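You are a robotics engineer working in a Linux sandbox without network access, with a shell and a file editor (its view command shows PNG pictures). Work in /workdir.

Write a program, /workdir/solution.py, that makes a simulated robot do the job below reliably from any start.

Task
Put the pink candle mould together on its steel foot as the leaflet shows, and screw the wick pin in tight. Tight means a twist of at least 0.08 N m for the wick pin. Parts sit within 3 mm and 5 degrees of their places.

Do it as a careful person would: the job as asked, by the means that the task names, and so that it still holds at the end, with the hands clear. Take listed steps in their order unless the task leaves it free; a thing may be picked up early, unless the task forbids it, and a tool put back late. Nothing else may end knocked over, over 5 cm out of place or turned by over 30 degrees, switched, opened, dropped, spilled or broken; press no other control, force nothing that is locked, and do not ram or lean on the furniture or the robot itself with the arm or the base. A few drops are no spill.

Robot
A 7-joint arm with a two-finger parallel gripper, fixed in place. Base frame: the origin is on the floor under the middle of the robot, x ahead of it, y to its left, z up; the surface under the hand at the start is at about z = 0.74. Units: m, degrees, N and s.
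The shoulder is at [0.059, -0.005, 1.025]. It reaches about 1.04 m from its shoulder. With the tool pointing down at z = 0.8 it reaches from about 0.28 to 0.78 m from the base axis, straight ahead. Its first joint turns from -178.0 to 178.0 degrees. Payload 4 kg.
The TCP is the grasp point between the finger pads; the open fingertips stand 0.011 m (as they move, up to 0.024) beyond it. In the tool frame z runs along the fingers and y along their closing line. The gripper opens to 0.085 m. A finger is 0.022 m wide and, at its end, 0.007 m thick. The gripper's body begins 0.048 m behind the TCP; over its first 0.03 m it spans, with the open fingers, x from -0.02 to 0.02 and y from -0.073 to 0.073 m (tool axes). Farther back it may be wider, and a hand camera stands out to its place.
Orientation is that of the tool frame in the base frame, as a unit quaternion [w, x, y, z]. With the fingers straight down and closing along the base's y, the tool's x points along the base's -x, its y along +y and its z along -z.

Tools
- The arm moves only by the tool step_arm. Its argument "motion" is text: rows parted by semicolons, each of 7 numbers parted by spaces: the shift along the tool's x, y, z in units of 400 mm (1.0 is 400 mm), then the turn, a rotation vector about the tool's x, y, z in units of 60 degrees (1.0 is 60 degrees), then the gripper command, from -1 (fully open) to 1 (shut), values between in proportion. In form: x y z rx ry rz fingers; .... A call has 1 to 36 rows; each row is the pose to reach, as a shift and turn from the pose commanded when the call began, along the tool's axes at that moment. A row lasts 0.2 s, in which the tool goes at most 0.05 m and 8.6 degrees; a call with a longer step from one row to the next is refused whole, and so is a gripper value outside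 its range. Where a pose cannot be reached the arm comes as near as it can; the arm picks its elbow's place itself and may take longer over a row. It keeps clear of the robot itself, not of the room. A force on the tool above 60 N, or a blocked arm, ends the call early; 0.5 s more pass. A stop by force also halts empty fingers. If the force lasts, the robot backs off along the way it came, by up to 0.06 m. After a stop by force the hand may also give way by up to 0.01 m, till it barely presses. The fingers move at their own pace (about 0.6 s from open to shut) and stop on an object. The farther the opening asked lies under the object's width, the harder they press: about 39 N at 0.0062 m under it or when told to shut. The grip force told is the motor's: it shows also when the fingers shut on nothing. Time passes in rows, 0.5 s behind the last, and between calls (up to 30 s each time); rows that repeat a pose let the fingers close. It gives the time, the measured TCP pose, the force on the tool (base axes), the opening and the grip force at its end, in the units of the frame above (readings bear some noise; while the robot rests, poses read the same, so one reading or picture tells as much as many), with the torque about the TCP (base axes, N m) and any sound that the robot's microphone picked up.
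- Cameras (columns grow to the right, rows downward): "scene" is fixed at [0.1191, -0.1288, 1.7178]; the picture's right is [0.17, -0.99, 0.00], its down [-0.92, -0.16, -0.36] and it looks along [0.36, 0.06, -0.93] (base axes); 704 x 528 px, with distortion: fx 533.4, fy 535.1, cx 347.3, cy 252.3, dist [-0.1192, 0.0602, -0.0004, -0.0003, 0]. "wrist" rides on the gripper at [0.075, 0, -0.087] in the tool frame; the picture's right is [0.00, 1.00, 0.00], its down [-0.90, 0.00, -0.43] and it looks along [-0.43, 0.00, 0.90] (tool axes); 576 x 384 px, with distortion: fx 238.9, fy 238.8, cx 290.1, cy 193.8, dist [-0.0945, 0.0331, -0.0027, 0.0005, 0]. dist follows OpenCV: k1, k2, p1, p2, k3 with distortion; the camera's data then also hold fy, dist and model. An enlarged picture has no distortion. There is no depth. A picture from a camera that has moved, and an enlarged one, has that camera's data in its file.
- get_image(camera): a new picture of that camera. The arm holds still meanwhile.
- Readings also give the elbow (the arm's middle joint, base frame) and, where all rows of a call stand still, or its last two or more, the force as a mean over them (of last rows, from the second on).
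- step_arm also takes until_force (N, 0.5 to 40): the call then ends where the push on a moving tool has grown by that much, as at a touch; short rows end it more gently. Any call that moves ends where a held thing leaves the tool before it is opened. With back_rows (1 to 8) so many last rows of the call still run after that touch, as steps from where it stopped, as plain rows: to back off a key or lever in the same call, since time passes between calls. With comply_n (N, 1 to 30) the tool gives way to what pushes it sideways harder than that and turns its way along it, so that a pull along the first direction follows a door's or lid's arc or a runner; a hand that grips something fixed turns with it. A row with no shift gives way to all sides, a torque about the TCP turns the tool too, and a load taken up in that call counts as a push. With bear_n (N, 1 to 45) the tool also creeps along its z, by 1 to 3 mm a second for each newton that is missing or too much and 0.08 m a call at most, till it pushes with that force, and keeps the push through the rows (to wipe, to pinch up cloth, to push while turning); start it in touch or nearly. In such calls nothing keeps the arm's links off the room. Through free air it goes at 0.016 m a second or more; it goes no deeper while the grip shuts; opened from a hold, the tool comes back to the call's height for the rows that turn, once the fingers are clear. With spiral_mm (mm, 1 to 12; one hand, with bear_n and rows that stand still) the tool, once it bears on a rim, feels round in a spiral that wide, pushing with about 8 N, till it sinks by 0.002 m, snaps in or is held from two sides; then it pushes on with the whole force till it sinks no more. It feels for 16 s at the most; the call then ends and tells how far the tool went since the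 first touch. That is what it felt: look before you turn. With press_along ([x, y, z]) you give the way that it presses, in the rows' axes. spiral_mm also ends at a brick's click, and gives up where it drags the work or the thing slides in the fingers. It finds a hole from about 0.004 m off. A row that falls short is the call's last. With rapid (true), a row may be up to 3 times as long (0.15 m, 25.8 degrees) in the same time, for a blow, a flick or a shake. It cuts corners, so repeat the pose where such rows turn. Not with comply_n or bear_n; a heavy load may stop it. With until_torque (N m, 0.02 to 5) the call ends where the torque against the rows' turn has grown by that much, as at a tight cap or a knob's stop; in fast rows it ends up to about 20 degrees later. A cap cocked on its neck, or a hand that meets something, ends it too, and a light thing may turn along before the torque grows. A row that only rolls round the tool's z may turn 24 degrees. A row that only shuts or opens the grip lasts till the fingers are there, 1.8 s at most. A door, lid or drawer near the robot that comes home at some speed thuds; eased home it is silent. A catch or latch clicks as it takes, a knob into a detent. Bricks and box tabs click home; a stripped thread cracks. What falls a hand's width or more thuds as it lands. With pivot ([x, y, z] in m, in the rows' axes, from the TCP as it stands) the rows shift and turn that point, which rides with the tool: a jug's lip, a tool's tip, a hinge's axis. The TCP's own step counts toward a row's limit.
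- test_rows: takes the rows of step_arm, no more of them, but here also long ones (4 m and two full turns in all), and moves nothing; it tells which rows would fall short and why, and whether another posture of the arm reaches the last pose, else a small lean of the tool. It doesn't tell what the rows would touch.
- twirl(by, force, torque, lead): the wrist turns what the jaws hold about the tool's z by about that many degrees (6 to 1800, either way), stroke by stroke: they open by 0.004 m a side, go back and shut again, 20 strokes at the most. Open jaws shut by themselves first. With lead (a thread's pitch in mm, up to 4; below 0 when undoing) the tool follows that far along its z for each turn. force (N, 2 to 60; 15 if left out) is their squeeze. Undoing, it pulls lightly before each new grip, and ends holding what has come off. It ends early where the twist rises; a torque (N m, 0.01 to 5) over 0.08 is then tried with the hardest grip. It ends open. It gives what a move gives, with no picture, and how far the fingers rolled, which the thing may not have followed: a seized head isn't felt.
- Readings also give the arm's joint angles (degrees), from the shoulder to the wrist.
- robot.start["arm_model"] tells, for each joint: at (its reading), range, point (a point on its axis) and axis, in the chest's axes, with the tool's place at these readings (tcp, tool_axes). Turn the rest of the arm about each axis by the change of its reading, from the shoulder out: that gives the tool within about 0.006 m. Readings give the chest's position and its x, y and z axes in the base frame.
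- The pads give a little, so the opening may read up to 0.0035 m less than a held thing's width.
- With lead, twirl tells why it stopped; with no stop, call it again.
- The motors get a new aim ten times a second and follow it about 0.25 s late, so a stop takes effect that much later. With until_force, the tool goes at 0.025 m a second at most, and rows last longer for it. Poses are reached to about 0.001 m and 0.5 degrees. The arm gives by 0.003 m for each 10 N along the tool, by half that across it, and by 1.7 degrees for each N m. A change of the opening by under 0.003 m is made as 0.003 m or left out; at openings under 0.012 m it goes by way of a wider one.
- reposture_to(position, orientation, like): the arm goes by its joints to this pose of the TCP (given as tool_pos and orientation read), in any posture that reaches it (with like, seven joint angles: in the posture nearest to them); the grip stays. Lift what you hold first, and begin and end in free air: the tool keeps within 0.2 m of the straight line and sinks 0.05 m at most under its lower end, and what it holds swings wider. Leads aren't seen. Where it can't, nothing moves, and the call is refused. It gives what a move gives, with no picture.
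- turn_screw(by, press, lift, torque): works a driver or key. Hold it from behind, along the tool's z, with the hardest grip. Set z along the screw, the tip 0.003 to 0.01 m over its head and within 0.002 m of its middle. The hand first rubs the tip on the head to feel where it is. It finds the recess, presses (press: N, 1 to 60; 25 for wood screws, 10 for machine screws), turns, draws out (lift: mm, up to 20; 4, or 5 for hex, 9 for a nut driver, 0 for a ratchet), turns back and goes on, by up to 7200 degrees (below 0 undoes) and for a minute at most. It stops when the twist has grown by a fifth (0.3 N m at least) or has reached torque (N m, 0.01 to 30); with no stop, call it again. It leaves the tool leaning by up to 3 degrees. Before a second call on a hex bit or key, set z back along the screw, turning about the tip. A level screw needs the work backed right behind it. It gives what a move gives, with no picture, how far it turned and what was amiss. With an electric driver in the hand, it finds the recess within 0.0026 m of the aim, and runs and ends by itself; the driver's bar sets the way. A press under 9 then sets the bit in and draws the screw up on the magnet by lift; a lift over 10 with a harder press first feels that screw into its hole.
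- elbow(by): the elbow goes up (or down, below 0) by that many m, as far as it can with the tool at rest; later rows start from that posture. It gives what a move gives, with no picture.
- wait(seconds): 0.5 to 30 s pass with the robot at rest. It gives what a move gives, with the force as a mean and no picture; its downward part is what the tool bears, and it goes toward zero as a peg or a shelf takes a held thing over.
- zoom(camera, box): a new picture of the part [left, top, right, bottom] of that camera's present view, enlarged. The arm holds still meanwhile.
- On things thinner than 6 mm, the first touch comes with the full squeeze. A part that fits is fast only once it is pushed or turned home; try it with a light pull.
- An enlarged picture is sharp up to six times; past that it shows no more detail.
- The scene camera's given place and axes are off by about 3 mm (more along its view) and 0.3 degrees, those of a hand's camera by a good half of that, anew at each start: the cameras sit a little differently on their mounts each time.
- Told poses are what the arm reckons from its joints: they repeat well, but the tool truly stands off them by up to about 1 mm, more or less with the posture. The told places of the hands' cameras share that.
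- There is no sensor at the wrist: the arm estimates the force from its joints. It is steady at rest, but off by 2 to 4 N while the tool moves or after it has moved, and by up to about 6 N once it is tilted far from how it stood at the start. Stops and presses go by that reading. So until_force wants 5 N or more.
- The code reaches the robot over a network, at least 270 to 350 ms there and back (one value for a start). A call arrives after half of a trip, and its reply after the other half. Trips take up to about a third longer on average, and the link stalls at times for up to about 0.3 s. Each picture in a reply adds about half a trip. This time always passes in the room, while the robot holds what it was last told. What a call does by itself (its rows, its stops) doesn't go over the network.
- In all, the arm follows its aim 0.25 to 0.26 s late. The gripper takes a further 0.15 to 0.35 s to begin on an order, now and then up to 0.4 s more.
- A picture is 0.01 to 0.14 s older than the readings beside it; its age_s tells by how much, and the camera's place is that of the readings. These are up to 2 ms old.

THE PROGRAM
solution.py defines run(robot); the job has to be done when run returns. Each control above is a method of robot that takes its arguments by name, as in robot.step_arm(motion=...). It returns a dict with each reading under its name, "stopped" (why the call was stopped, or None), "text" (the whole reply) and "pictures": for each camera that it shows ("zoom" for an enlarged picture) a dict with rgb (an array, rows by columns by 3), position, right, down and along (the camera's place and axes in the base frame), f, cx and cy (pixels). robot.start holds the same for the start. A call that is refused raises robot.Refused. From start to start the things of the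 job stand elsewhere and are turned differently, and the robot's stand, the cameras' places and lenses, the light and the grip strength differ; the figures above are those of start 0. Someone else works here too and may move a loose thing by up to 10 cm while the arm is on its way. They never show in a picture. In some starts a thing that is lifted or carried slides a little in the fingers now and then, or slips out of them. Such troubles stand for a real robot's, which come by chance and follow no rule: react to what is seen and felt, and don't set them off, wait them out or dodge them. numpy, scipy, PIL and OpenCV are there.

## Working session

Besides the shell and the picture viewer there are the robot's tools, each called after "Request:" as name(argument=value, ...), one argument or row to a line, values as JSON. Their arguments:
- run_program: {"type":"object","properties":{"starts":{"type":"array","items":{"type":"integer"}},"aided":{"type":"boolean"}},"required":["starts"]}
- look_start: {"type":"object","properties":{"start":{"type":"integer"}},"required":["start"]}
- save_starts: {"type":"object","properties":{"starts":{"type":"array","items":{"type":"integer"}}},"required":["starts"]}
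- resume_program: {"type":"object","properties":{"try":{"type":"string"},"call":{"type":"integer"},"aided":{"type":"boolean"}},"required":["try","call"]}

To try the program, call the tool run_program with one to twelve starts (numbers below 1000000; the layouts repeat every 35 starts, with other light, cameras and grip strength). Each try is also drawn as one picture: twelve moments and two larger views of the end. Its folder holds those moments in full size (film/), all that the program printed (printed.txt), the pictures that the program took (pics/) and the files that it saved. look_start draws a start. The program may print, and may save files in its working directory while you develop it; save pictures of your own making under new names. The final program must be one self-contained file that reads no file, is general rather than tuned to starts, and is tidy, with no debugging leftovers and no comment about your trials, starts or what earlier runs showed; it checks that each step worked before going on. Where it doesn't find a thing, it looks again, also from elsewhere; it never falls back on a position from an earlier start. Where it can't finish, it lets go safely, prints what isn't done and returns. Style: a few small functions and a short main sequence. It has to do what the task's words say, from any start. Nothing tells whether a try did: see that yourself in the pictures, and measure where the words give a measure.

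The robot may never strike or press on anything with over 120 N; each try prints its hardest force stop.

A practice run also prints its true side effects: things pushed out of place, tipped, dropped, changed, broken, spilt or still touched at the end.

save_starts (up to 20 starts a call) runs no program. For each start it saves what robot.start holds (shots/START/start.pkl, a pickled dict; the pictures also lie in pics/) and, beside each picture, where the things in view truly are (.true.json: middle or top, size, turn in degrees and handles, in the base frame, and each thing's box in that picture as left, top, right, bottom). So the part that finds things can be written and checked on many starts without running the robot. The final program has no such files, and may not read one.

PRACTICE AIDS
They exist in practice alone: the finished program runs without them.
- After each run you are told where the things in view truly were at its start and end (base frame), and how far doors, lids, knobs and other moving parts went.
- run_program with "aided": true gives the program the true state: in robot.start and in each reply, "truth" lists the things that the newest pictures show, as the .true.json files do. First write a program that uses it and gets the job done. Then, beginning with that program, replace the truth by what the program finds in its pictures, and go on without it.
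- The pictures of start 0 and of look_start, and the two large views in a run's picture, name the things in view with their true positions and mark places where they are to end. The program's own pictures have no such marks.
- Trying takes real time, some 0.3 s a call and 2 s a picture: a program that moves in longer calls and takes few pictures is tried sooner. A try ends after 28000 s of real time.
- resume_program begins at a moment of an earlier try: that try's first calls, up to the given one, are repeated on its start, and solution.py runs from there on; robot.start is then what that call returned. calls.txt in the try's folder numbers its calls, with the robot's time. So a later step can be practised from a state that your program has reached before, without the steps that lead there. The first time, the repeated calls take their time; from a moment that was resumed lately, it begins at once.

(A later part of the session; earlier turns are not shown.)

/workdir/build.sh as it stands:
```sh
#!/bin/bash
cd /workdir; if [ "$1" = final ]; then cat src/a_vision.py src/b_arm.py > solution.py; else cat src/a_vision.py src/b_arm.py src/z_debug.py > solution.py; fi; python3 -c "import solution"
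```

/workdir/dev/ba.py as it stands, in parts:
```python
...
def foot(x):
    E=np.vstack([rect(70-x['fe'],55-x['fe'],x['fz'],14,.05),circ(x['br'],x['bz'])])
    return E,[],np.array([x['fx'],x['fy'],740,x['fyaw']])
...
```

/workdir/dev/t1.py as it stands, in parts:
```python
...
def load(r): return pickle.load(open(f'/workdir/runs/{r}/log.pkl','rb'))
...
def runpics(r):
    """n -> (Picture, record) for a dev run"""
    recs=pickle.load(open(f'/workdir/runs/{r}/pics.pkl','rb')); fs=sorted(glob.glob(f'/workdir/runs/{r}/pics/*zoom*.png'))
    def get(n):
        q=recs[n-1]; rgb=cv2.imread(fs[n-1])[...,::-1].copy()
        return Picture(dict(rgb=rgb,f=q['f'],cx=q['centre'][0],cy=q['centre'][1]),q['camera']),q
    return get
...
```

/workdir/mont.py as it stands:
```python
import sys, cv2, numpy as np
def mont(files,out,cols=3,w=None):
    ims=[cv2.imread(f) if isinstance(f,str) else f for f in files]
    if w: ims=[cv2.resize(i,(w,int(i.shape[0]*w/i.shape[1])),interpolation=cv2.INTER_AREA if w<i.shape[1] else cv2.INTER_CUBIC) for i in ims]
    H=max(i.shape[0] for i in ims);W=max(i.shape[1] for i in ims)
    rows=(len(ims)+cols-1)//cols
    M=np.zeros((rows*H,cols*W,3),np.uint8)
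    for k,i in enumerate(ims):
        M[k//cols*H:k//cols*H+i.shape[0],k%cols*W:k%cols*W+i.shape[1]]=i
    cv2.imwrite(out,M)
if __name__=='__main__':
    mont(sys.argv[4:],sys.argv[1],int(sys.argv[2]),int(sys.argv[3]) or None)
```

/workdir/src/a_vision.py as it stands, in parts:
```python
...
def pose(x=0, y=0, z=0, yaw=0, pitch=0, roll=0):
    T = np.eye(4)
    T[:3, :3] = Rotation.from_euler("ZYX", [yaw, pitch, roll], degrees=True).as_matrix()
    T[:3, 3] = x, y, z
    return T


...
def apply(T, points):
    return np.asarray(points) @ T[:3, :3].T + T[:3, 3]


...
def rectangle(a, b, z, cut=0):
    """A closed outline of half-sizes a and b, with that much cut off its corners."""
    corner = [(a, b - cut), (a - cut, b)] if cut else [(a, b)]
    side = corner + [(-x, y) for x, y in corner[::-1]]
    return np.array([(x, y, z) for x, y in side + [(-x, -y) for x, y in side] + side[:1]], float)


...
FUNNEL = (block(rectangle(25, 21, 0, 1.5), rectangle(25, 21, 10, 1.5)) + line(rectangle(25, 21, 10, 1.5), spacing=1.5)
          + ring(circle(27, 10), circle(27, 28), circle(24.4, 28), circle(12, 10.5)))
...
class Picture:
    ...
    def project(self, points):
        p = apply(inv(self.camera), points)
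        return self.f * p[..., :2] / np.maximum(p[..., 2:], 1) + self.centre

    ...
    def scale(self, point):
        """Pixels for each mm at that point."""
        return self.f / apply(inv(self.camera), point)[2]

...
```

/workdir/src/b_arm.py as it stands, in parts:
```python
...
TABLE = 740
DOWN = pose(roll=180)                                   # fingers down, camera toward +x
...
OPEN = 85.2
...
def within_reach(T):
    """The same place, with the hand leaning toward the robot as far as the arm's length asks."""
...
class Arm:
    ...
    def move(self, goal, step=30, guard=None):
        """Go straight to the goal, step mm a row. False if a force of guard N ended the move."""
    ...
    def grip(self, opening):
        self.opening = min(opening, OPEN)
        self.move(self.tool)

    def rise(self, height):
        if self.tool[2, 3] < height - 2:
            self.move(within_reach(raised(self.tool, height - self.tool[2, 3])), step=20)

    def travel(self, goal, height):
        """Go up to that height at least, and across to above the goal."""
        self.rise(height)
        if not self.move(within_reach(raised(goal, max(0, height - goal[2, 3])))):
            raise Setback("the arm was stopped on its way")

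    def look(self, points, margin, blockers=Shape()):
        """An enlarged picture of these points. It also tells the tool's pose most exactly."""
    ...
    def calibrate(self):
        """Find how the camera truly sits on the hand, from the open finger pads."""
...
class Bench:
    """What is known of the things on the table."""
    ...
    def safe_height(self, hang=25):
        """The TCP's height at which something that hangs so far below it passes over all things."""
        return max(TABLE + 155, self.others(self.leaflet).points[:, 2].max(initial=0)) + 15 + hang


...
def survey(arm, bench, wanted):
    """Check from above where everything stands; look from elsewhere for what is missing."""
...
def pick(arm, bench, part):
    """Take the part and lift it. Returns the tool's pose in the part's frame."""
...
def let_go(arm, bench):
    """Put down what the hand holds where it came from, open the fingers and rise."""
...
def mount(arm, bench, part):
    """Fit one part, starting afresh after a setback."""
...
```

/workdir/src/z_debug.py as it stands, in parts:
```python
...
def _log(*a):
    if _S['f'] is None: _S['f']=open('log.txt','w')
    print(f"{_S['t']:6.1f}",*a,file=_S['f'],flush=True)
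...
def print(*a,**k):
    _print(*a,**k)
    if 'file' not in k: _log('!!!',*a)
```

View /tmp/m.png

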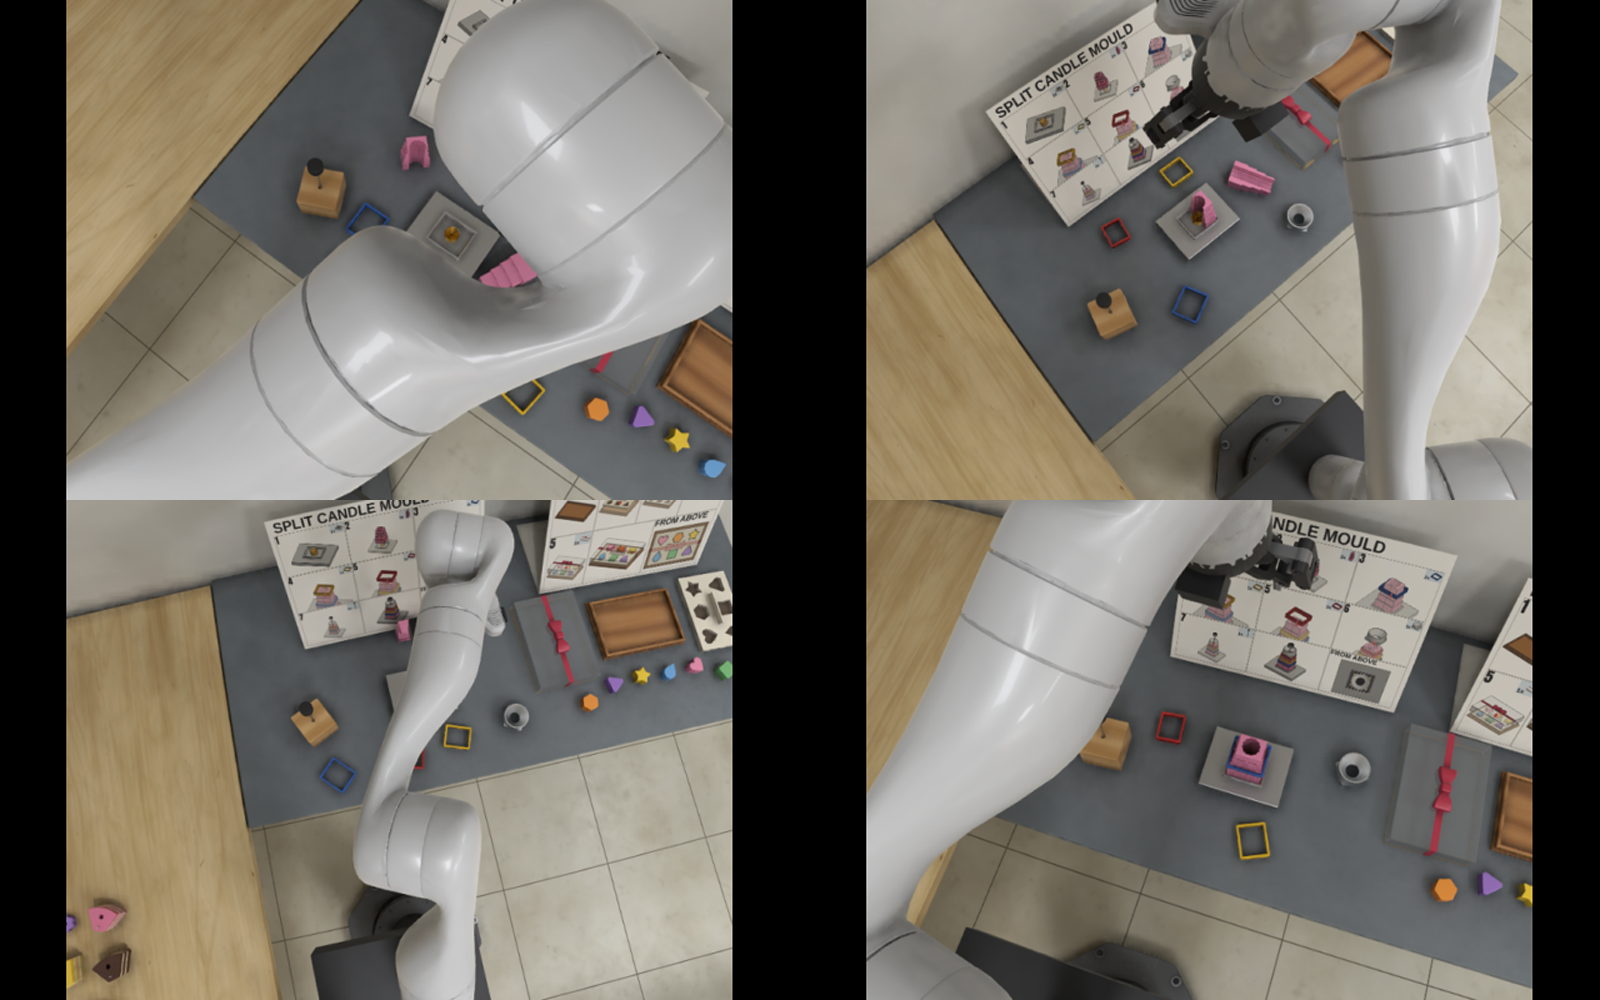

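```bash
cd /workdir && awk '$1>110 && $1<170' runs/014_start11/log.txt | grep -v survey | cut -c1-215; python3 - <<'E'
import pickle
d=pickle.load(open('/workdir/shots/0/start.pkl','rb'))
print(d['arm_model'])
E
python3 mont.py /tmp/m.png 3 600 runs/014_start11/v02{3,4,5,6,7,8}.jpg
```

```text
 113.8 travel move [412.  -65.7 935.  -25.6   0.    0. ]  w 76.3 F [1.3, 0.9, 1.2] j [-11  15   0 112   0  53 -15]  
 115.6 pick move [412.  -65.7 805.9 -25.6   0.    0. ]  w 76.3 F [-0.2, 1.2, 1.6] j [-12  30  -2 122   2  29 -17]  
 115.6    locate v022 spot_again 332 blue share 0.88 [411.1 -66.9 740.   64.4  -0.    0. ] d [-1.4  0.3  0.  -0.   0.   0. ]
 117.3 pick move [411.1 -66.9 805.9 -25.6   0.    0. ]  w 76.3 F [-0.5, 1.8, 0.9] j [-12  30  -2 122   2  29 -16]  
 120.1 pick move [411.1 -66.9 760.9 -25.6   0.    0. ]  w 76.3 F [-0.2, 0.6, 2.9] j [-12  36  -1 123   2  21 -17]  
 122.0 grip move [412.4 -67.2 763.8 -25.7  -0.2   0.1] ('OFF', array([ 1.3, -0.3, -2.9,  0. ,  0.2,  0.1])) w 0.0 F [0.5, 1.1, 8.8] j [-12  36  -1 123   2  21 -16]  
 122.0 !!! Trying again: the fingers missed the blue band.
 123.8 grip move [412.4 -67.2 763.8 -25.7  -0.2   0.1]  w 11.9 F [-0.1, 1.4, 2.0] j [-12  36  -1 123   2  21 -16]  
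 125.7 let_go move [411.5 -66.4 806.  -25.7  -0.1   0. ] ('OFF', array([-1. , -0.4,  2.8, -0. , -0.1, -0. ])) w 11.9 F [-0.3, 1.7, -1.1] j [-12  29  -1 122   2  28 -16]  
 127.9 rise move [411.5 -66.4 935.  -25.7  -0.1   0. ]  w 85.3 F [-1.1, 0.8, -0.8] j [-12  14  -2 112   1  53 -15]  
 130.8 travel move [ 400.  -80. 1230.    0.  -25.   -0.]  w 85.3 F [2.2, 1.4, 0.0] j [-14 -11   5  88  -7  80  19]  
 130.8    locate v024 search 332 blue share 0.70 [461.1  10.9 740.   64.7   0.    0. ] d [ -1.7   0.8   0.    0.   -0.  -25.3]
 138.7 travel move [ 461.1   10.9  935.  -115.3   -0.    -0. ]  w 68.4 F [0.3, -0.3, 2.6] j [  -6   20  -10  104    4   56 -121]  
 140.5 pick move [ 461.1   10.9  807.7 -115.3   -0.    -0. ]  w 68.4 F [-0.2, 1.7, 0.9] j [  -3   33   -7  114    6   34 -123]  
 140.5    locate v025 spot_again 332 blue share 0.86 [460.3  10.6 740.1  64.7  -0.    0. ] d [-0.7  0.6  0.1 -0.  -0.  -0. ]
 142.3 pick move [ 460.3   10.6  807.8 -115.3    0.    -0. ]  w 68.4 F [0.5, 1.0, -0.2] j [  -4   33   -8  113    7   34 -124]  
 145.2 pick move [ 460.3   10.6  762.8 -115.3    0.    -0. ]  w 68.4 F [1.5, -0.4, 0.2] j [  -3   39   -6  115    8   27 -124]  
 147.1 grip move [ 460.3   10.6  762.8 -115.3    0.    -0. ]  w 54.0 F [1.5, -0.4, 0.2] j [  -3   39   -6  115    8   27 -124]  
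 148.7 pick move [ 460.3   10.6  782.8 -115.3    0.    -0. ]  w 54.0 F [0.8, 1.4, -1.0] j [  -3   36   -6  114    7   30 -124]  
 151.2 rise move [ 460.3   10.6  932.2 -115.3    0.    -0. ]  w 54.0 F [0.1, 1.4, 0.0] j [  -5   20   -9  104    4   56 -121]  
 153.3 travel move [ 557.9 -135.3  932.2  -89.7    0.    -0. ]  w 54.0 F [-1.6, 0.4, -0.9] j [-23  34 -13  82   8  65 -81]  
 153.3    locate v026 sight_foot 1803  share 0.75 [ 557.9 -135.5  740.    90.1   -0.    -0. ] d [-0.2 -0.  -0.  -0.  -0.  -0.2]
 153.3    locate v026 measure 332 blue share 0.80 [ 557.9 -135.   931.9  -89.6   -0.1 -179.8] d [-0.1  0.   0.4  0.2 -0.1 -0. ]
 155.3 travel move [ 558.  -135.7  932.2  -90.    -0.1   -0.2]  w 54.0 F [-1.2, 0.2, -1.3] j [-23  35 -12  81   8  66 -81]  
 158.5 set_in move [ 558.  -135.7  875.1  -90.    -0.1   -0.2]  w 54.0 F [0.9, 0.5, 1.7] j [-22  38 -11  86   8  58 -82]  
 158.5    locate v027 sight_foot 1803  share 0.74 [ 557.9 -135.4  740.    90.1   -0.    -0. ] d [ 0.2  0.1 -0.  -0.  -0.   0. ]
 158.5    locate v027 measure 332 blue share 0.76 [ 558.1 -135.2  874.7  -90.2    0.2  179.4] d [ 0.   0.  -0.   0.  -0.1  0.1]
 160.6 set_in move [ 557.9 -135.5  875.   -89.8   -0.2   -0.2]  w 54.0 F [0.6, 1.0, 0.7] j [-22  38 -11  86   9  57 -81]  
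 165.5 set_in move [ 558.  -135.3  827.2  -89.7   -0.2   -0. ] ('OFF', array([ -0.1,  -0. , -18.2,   0.2,   0. ,  -0.2])) w 54.0 F [0.3, 1.4, -0.6] j [-22  42 -11  89  10  50 -82] stopped in row 20: the force on the
 168.1 SLIP at [ 558.  -135.6  866.8  -90.    -0.2   -0.1] set_in mount w 34.9 stopped in row 9: the held thing left the tool; the commanded pose is now the measured one
 168.1 !!! Trying again: the blue band slipped out of the fingers.
 169.4 grip move [ 558.  -135.6  866.8  -90.    -0.2   -0.1]  w 46.8 F [1.0, 1.3, -0.6] j [-22  39 -11  87   9  55 -82]  
{'at': [-9.45, 14.82, -42.22, 85.77, 10.05, 83.21, 146.97], 'range': [[-175.0, 175.0], [-126.0, 126.0], [-175.0, 175.0], [2.0, 145.0], [-175.0, 175.0], [-117.0, 117.0], [-175.0, 175.0]], 'point': [[0.06, 0.0, -0.1284], [0.0591, -0.0053, 0.0], [0.1112, -0.0204, 0.2034], [0.1609, -0.0239, 0.4079], [0.3312, 0.0941, 0.3844], [0.4194, 0.1515, 0.372], [0.4195, 0.1515, 0.2045]], 'axis': [[0.0, 0.0, 1.0], [0.1642, 0.9864, 0.0], [-0.2523, 0.042, -0.9667], [-0.5192, 0.8372, 0.1719], [-0.8329, -0.5407, 0.1176], [-0.5447, 0.8387, -0.0015], [-0.0013, 0.0009, 1.0]], 'slides': [False, False, False, False, False, False, False], 'tcp': [0.4197, 0.1514, 0.0625], 'tool_axes': [[-1.0, 0.0005, -0.0013], [0.0005, 1.0, -0.0009], [0.0013, -0.0009, -1.0]]}
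```

View /tmp/m.png

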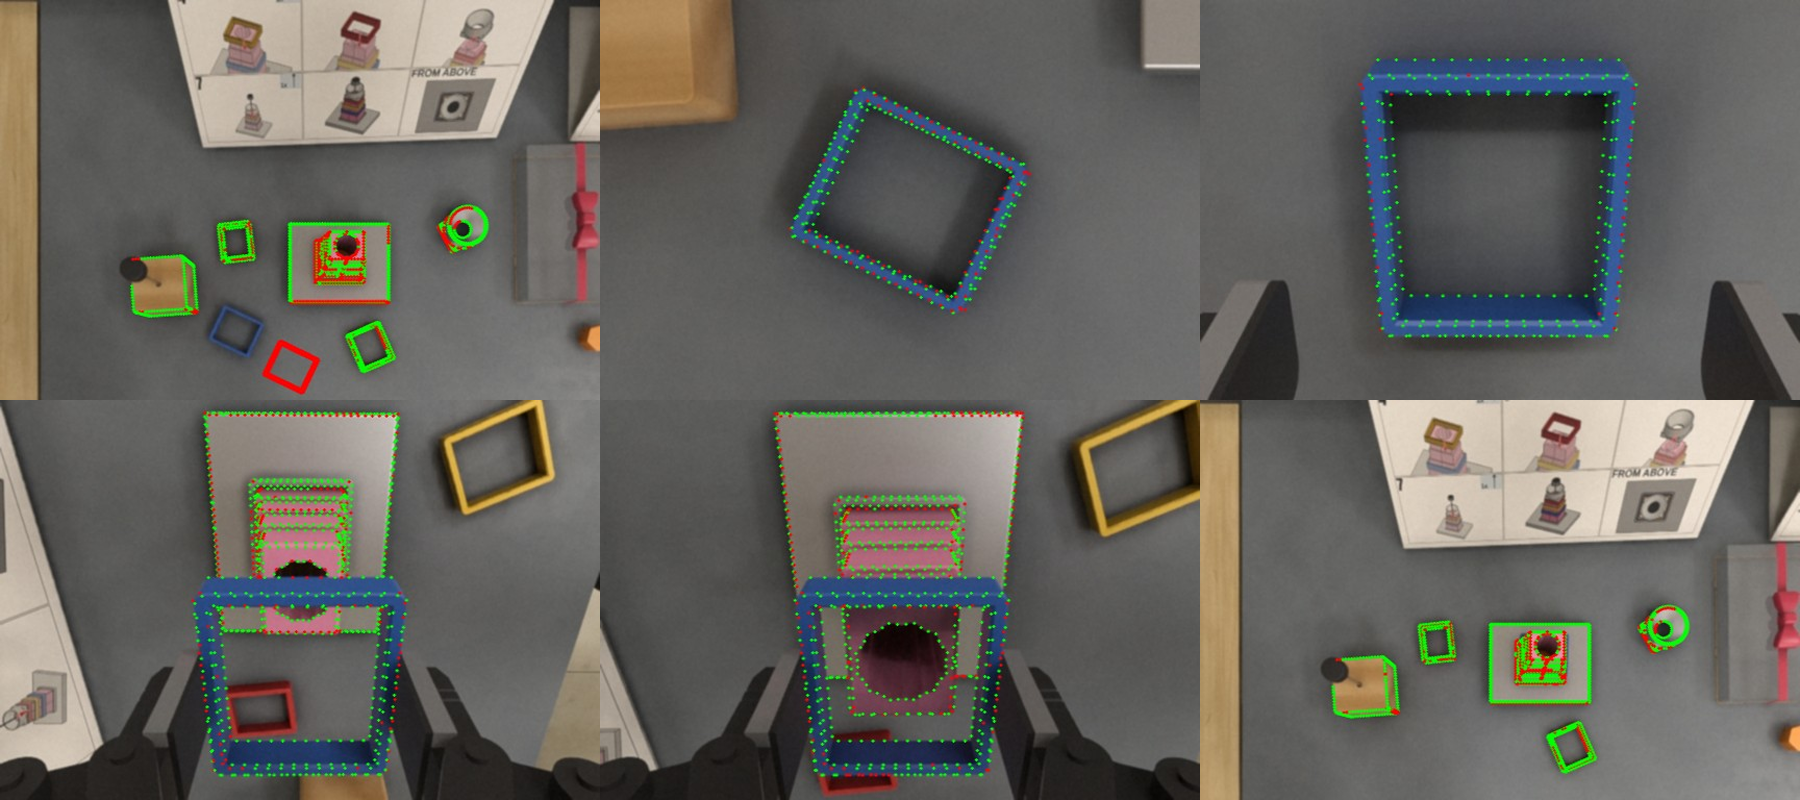

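```bash
cd /workdir && cat > dev/drops.py <<'E'

def run(robot):
    arm, bench = Arm(robot), Bench()
    rng=np.random.default_rng(int(abs(robot.start['tool_pos'][0]*1e4)))
    arm.calibrate()
    built=rng.random()<0.6
    todo=bench.parts
    if built:
        for part in bench.parts[:2]: mount(arm,bench,part)
        todo=bench.parts[2:]
    else: survey(arm,bench,bench.parts[0])
    for part in todo:
        try:
            if part.pose is None: continue
            home=part.pose
            grasp=pick(arm,bench,part)
            r=rng.uniform(5,45) if built and part.colour in('blue','red') or built and part.shape is FUNNEL and rng.random()<.4 else rng.uniform(50,130); a=rng.uniform(0,6.3)
            T=pose(*(bench.foot.pose[:2,3]+(r*np.cos(a),r*np.sin(a))),TABLE+(125 if built else 90)+15*(part.shape is FUNNEL))
            tool=T@pose(yaw=rng.uniform(-60,60))@DOWN@pose(pitch=rng.uniform(5,55) if r>45 else rng.uniform(0,15))
            tool=pose(z=(grasp[2,3]))@tool
            arm.travel(tool,bench.safe_height(grasp[2,3]+10)); arm.move(within_reach(tool))
            arm.holding=None; arm.grip(85); arm.rise(1080)
        except Setback as e: _log('setback',e); arm.holding=None; let_go(arm,bench)
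    arm.opening=OPEN
    out=[]
    for x,y,z in ((400,-80,1230),(470,60,1200)):
        arm.travel(pose(x,y,z)@DOWN@pose(pitch=25),1080)
        truth=robot.get_image(camera='wrist')['truth']
        truth=truth['things'] if isinstance(truth,dict) else truth
        o=arm.look(apply(pose(x + 260, y, TABLE), rectangle(300, 400, 0)), 0)
        for t in truth:
            if any(k in t['name'] for k in ('mould half','band','funnel','wick')):
                p=arm.look(np.array([t['centre']])*1000,110 if 'wick' in t['name'] else 75)
                out.append(dict(t,n=p.n,overview=o.n))
    _pk.dump(dict(things=out,foot=bench.foot.pose,seats=[p.seat for p in bench.parts],stand=bench.stand.pose,leaflet=bench.leaflet.pose),open('drops.pkl','wb'))
E
cat src/a_vision.py src/b_arm.py src/z_debug.py dev/drops.py > solution.py; python3 -c "import solution"
```

```text
(no output)
```

Request:
run_program(
  starts=[0,2,6,10,12,14,15,16],
  aided=true,
)

```text
start 0: the program ran to its end; ended at 188 s after 109 calls; force stops 0; side effects: none; picture: runs/015_start0/film.png
truly, at the start (base frame, m): pink mould half middle [0.4, -0.163, 0.786], turned 120.0 degrees; pink mould half middle [0.482, 0.026, 0.786], turned 70.0 degrees; blue mould band middle [0.587, 0.006, 0.746], turned 82.0 degrees; yellow mould band middle [0.425, -0.062, 0.746], turned 59.0 degrees; red mould band middle [0.415, -0.31, 0.746], turned 11.0 degrees; mould funnel middle [0.514, -0.301, 0.754], turned -43.0 degrees; wick pin middle [0.57, 0.128, 0.82], turned 14.0 degrees; pin stand middle [0.569, 0.129, 0.767], turned -76.0 degrees
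truly, at the end (base frame, m): pink mould half middle [0.487, -0.231, 0.762], turned 158.0 degrees; pink mould half middle [0.485, 0.023, 0.786], turned 70.0 degrees; blue mould band middle [0.659, 0.05, 0.746], turned 90.0 degrees; yellow mould band middle [0.649, -0.096, 0.746], turned 83.0 degrees; red mould band middle [0.607, -0.095, 0.765], turned 97.0 degrees; mould funnel middle [0.673, -0.223, 0.769], turned 178.0 degrees; wick pin middle [0.549, -0.152, 0.767], turned 17.0 degrees; pin stand middle [0.569, 0.129, 0.767], turned -76.0 degrees

start 2: the program ran to its end; ended at 239 s after 135 calls; force stops 0; side effects: sm pin on the floor; picture: runs/015_start2/film.png
truly, at the start (base frame, m): pink mould half middle [0.597, -0.36, 0.786], turned -169.0 degrees; pink mould half middle [0.672, 0.006, 0.786], turned -86.0 degrees; blue mould band middle [0.48, -0.05, 0.746], turned 75.0 degrees; yellow mould band middle [0.684, -0.325, 0.746], turned 134.0 degrees; red mould band middle [0.476, -0.174, 0.746], turned -133.0 degrees; mould funnel middle [0.453, -0.295, 0.754], turned 126.0 degrees; wick pin middle [0.564, 0.056, 0.82], turned -27.0 degrees
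truly, at the end (base frame, m): pink mould half middle [0.608, -0.2, 0.802], turned -90.0 degrees; pink mould half middle [0.608, -0.171, 0.802], turned 90.0 degrees; blue mould band middle [0.749, -0.149, 0.746], turned -92.0 degrees; yellow mould band middle [0.529, -0.344, 0.746], turned 163.0 degrees; red mould band middle [0.738, -0.122, 0.756], turned -3.0 degrees; mould funnel middle [0.503, -0.088, 0.754], turned 16.0 degrees; pin stand middle [0.564, 0.058, 0.767], turned -117.0 degrees

start 6: the program ran to its end; ended at 225 s after 127 calls; force stops 0; side effects: none; picture: runs/015_start6/film.png
truly, at the start (base frame, m): pink mould half middle [0.52, 0.005, 0.786], turned -6.0 degrees; pink mould half middle [0.719, 0.158, 0.786], turned -155.0 degrees; blue mould band middle [0.461, 0.148, 0.746], turned -24.0 degrees; yellow mould band middle [0.526, -0.231, 0.746], turned -70.0 degrees; red mould band middle [0.724, 0.039, 0.746], turned 6.0 degrees; mould funnel middle [0.719, -0.097, 0.754], turned -133.0 degrees; wick pin middle [0.56, 0.177, 0.82], turned -13.0 degrees; steel mould foot middle [0.608, -0.085, 0.757], turned -90.0 degrees
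truly, at the end (base frame, m): pink mould half middle [0.608, -0.1, 0.802], turned -90.0 degrees; pink mould half middle [0.608, -0.07, 0.802], turned 90.0 degrees; blue mould band middle [0.756, -0.206, 0.746], turned 90.0 degrees; yellow mould band middle [0.469, -0.263, 0.746], turned -82.0 degrees; red mould band middle [0.706, -0.01, 0.762], turned -140.0 degrees; mould funnel middle [0.457, -0.033, 0.754], turned -118.0 degrees; wick pin middle [0.766, -0.172, 0.754], turned -175.0 degrees

start 10: the program ran to its end; ended at 248 s after 131 calls; force stops 0; side effects: none; picture: runs/015_start10/film.png
truly, at the start (base frame, m): pink mould half middle [0.738, -0.244, 0.786], turned -70.0 degrees; pink mould half middle [0.576, 0.075, 0.786], turned 117.0 degrees; blue mould band middle [0.461, 0.104, 0.746], turned 139.0 degrees; yellow mould band middle [0.609, -0.226, 0.746], turned 76.0 degrees; red mould band middle [0.477, 0.01, 0.746], turned 80.0 degrees; mould funnel middle [0.489, -0.188, 0.754], turned 22.0 degrees; wick pin middle [0.621, 0.17, 0.82], turned 32.0 degrees; pin stand middle [0.62, 0.171, 0.767], turned -58.0 degrees
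truly, at the end (base frame, m): pink mould half middle [0.608, -0.02, 0.802], turned 90.0 degrees; pink mould half middle [0.609, -0.049, 0.802], turned -90.0 degrees; blue mould band middle [0.458, -0.091, 0.746], turned 92.0 degrees; yellow mould band middle [0.688, -0.238, 0.746], turned 103.0 degrees; red mould band middle [0.584, -0.224, 0.746], turned 4.0 degrees; mould funnel middle [0.464, -0.154, 0.767], turned 135.0 degrees; wick pin middle [0.724, -0.135, 0.748], turned 154.0 degrees

start 12: the program ran to its end; ended at 214 s after 117 calls; force stops 0; side effects: none; picture: runs/015_start12/film.png
truly, at the start (base frame, m): pink mould half middle [0.651, 0.098, 0.786], turned -117.0 degrees; pink mould half middle [0.491, 0.187, 0.786], turned 14.0 degrees; blue mould band middle [0.559, 0.242, 0.746], turned -92.0 degrees; yellow mould band middle [0.509, -0.112, 0.746], turned 9.0 degrees; red mould band middle [0.501, 0.038, 0.746], turned -157.0 degrees; mould funnel middle [0.51, -0.219, 0.754], turned -145.0 degrees; wick pin middle [0.69, 0.199, 0.82], turned 15.0 degrees
truly, at the end (base frame, m): pink mould half middle [0.657, -0.116, 0.768], turned -90.0 degrees; pink mould half middle [0.555, -0.001, 0.754], turned 47.0 degrees; blue mould band middle [0.62, -0.164, 0.764], turned -7.0 degrees; yellow mould band middle [0.689, -0.093, 0.778], turned -36.0 degrees; red mould band middle [0.679, 0.101, 0.746], turned 175.0 degrees; mould funnel middle [0.572, 0.092, 0.754], turned 162.0 degrees; wick pin middle [0.644, -0.211, 0.748], turned -77.0 degrees

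start 14: the program ran to its end; ended at 193 s after 110 calls; force stops 0; side effects: none; picture: runs/015_start14/film.png
truly, at the start (base frame, m): pink mould half middle [0.715, -0.285, 0.786], turned 50.0 degrees; pink mould half middle [0.468, -0.016, 0.786], turned 5.0 degrees; blue mould band middle [0.54, 0.184, 0.746], turned -155.0 degrees; yellow mould band middle [0.719, -0.082, 0.746], turned -86.0 degrees; red mould band middle [0.613, -0.018, 0.746], turned -9.0 degrees; mould funnel middle [0.49, -0.264, 0.754], turned -179.0 degrees; wick pin middle [0.668, 0.116, 0.82], turned 20.0 degrees; orange hexagon wax melt middle [0.503, -0.5, 0.751], turned -73.0 degrees; purple triangle wax melt middle [0.536, -0.568, 0.751], turned -50.0 degrees; clear ribboned lid middle [0.66, -0.462, 0.767], turned 1.0 degrees; steel mould foot middle [0.608, -0.135, 0.757], turned -90.0 degrees; yellow star wax melt middle [0.54, -0.641, 0.751], turned -112.0 degrees
truly, at the end (base frame, m): pink mould half middle [0.669, -0.306, 0.763], turned 18.0 degrees; pink mould half middle [0.465, -0.013, 0.786], turned 4.0 degrees; blue mould band middle [0.587, -0.19, 0.766], turned -139.0 degrees; yellow mould band middle [0.706, -0.171, 0.746], turned -117.0 degrees; red mould band middle [0.632, -0.009, 0.746], turned -94.0 degrees; mould funnel middle [0.577, -0.111, 0.775], turned -122.0 degrees; wick pin middle [0.69, 0.011, 0.748], turned -148.0 degrees

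start 15: the program ran to its end; ended at 239 s after 134 calls; force stops 0; side effects: sm pin on the floor; picture: runs/015_start15/film.png
truly, at the start (base frame, m): pink mould half middle [0.596, -0.157, 0.786], turned 42.0 degrees; pink mould half middle [0.718, -0.158, 0.786], turned -112.0 degrees; blue mould band middle [0.585, 0.162, 0.746], turned -130.0 degrees; yellow mould band middle [0.515, -0.227, 0.746], turned 88.0 degrees; red mould band middle [0.73, -0.02, 0.746], turned 28.0 degrees; mould funnel middle [0.492, -0.127, 0.754], turned 130.0 degrees; wick pin middle [0.693, 0.142, 0.82], turned -9.0 degrees; pin stand middle [0.693, 0.144, 0.767], turned -99.0 degrees
truly, at the end (base frame, m): pink mould half middle [0.608, -0.049, 0.802], turned -90.0 degrees; pink mould half middle [0.607, -0.02, 0.802], turned 90.0 degrees; blue mould band middle [0.644, 0.082, 0.746], turned 172.0 degrees; yellow mould band middle [0.692, -0.168, 0.764], turned -52.0 degrees; red mould band middle [0.477, -0.013, 0.746], turned 109.0 degrees; mould funnel middle [0.647, 0.053, 0.767], turned 97.0 degrees; wick pin middle [0.211, 0.502, 0.008], turned 18.0 degrees

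start 16: the program ran to its end; ended at 240 s after 133 calls; force stops 0; side effects: none; picture: runs/015_start16/film.png
truly, at the start (base frame, m): pink mould half middle [0.642, -0.004, 0.786], turned 125.0 degrees; pink mould half middle [0.676, 0.081, 0.786], turned -97.0 degrees; blue mould band middle [0.493, -0.008, 0.746], turned -163.0 degrees; yellow mould band middle [0.593, -0.334, 0.746], turned -123.0 degrees; red mould band middle [0.425, -0.123, 0.746], turned -17.0 degrees; mould funnel middle [0.407, -0.239, 0.754], turned 110.0 degrees; wick pin middle [0.527, 0.086, 0.82], turned -16.0 degrees; pin stand middle [0.527, 0.087, 0.767], turned -106.0 degrees
truly, at the end (base frame, m): pink mould half middle [0.559, -0.121, 0.802], turned 90.0 degrees; pink mould half middle [0.559, -0.15, 0.802], turned -90.0 degrees; blue mould band middle [0.464, -0.187, 0.746], turned 5.0 degrees; yellow mould band middle [0.549, -0.015, 0.764], turned -112.0 degrees; red mould band middle [0.439, -0.246, 0.766], turned 3.0 degrees; mould funnel middle [0.446, -0.122, 0.754], turned 8.0 degrees; wick pin middle [0.347, -0.014, 0.742], turned -45.0 degrees; pin stand middle [0.527, 0.087, 0.767], turned -106.0 degrees
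```

```bash
cd /workdir && ./build.sh && python3 - <<'E'
import pickle,sys,cv2
sys.path.insert(0,'/workdir')
from mont import mont
fs=[]
for s in (0,2,6,10,12,14,15,16):
    d=pickle.load(open(f'runs/015_start{s}/drops.pkl','rb')); fs.append(f"runs/015_start{s}/v{d['things'][0]['overview']:03d}.jpg")
mont(fs,'/tmp/m.png',3,640)
E
```

```text
(no output)
```

View /tmp/m.png

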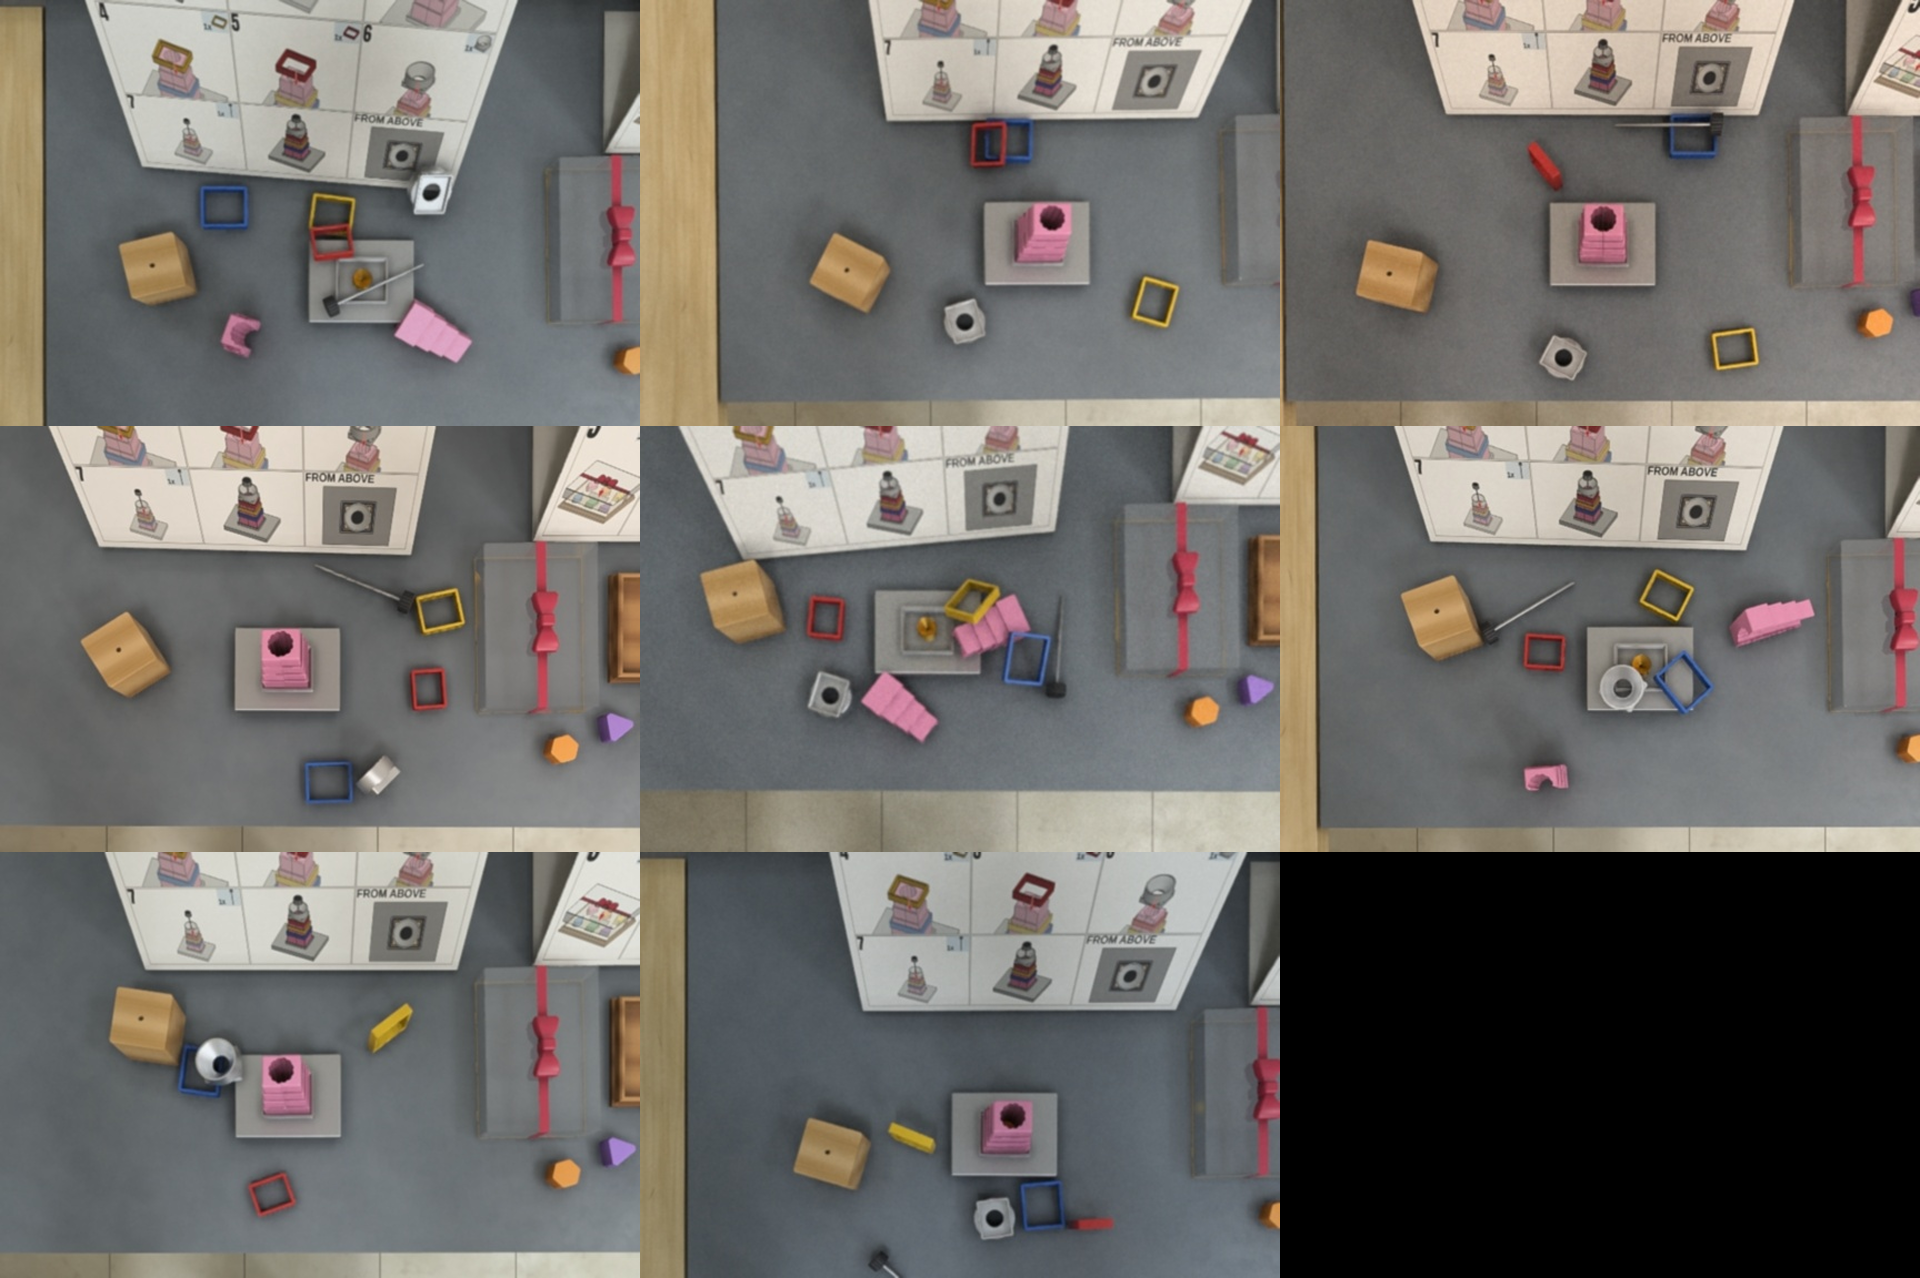

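```bash
cd /workdir/dev && cat >> t1.py <<'E'
def drops(name):
    for s in (0,2,6,10,12,14,15,16):
        d=pickle.load(open(f'/workdir/runs/015_start{s}/drops.pkl','rb')); g=runpics(f'015_start{s}')
        for t in d['things']:
            if name in t['name']: yield s,t,g,d
E
python3 - <<'E'
from t1 import *
ims=[]
for s,t,g,d in drops('funnel'):
    p,q=g(t['n']); c=p.project(np.array(t['centre'])*1000).astype(int); r=int(48*p.scale(np.array(t['centre'])*1000))
    im=np.pad((p.image[...,::-1]**1.7*255).astype(np.uint8),((300,300),(300,300),(0,0)))[c[1]+300-r:c[1]+300+r,c[0]+300-r:c[0]+300+r]
    ims.append(im); print(s,t['centre'],t['yaw'],t['tilt'],round(p.scale(np.array(t['centre'])*1000),2))
mont(ims,'/tmp/m.png',5,380)
E
```

```text
0 [0.673, -0.223, 0.769] 178.0 135 2.46
0 [0.673, -0.223, 0.769] 178.0 135 2.44
2 [0.503, -0.088, 0.754] 16.0 180 2.54
2 [0.503, -0.088, 0.754] 16.0 180 2.56
6 [0.457, -0.033, 0.754] -118.0 180 2.54
6 [0.457, -0.033, 0.754] -118.0 180 2.53
10 [0.464, -0.154, 0.767] 135.0 90 2.52
10 [0.464, -0.154, 0.767] 135.0 90 2.51
12 [0.572, 0.092, 0.754] 162.0 180 2.57
12 [0.572, 0.092, 0.754] 162.0 180 2.55
14 [0.577, -0.111, 0.775] -122.0 13 2.55
14 [0.577, -0.111, 0.775] -122.0 13 2.52
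15 [0.647, 0.053, 0.767] 97.0 9 2.53
15 [0.647, 0.053, 0.767] 97.0 9 2.59
16 [0.446, -0.122, 0.754] 8.0 180 2.55
16 [0.446, -0.122, 0.754] 8.0 180 2.55
```

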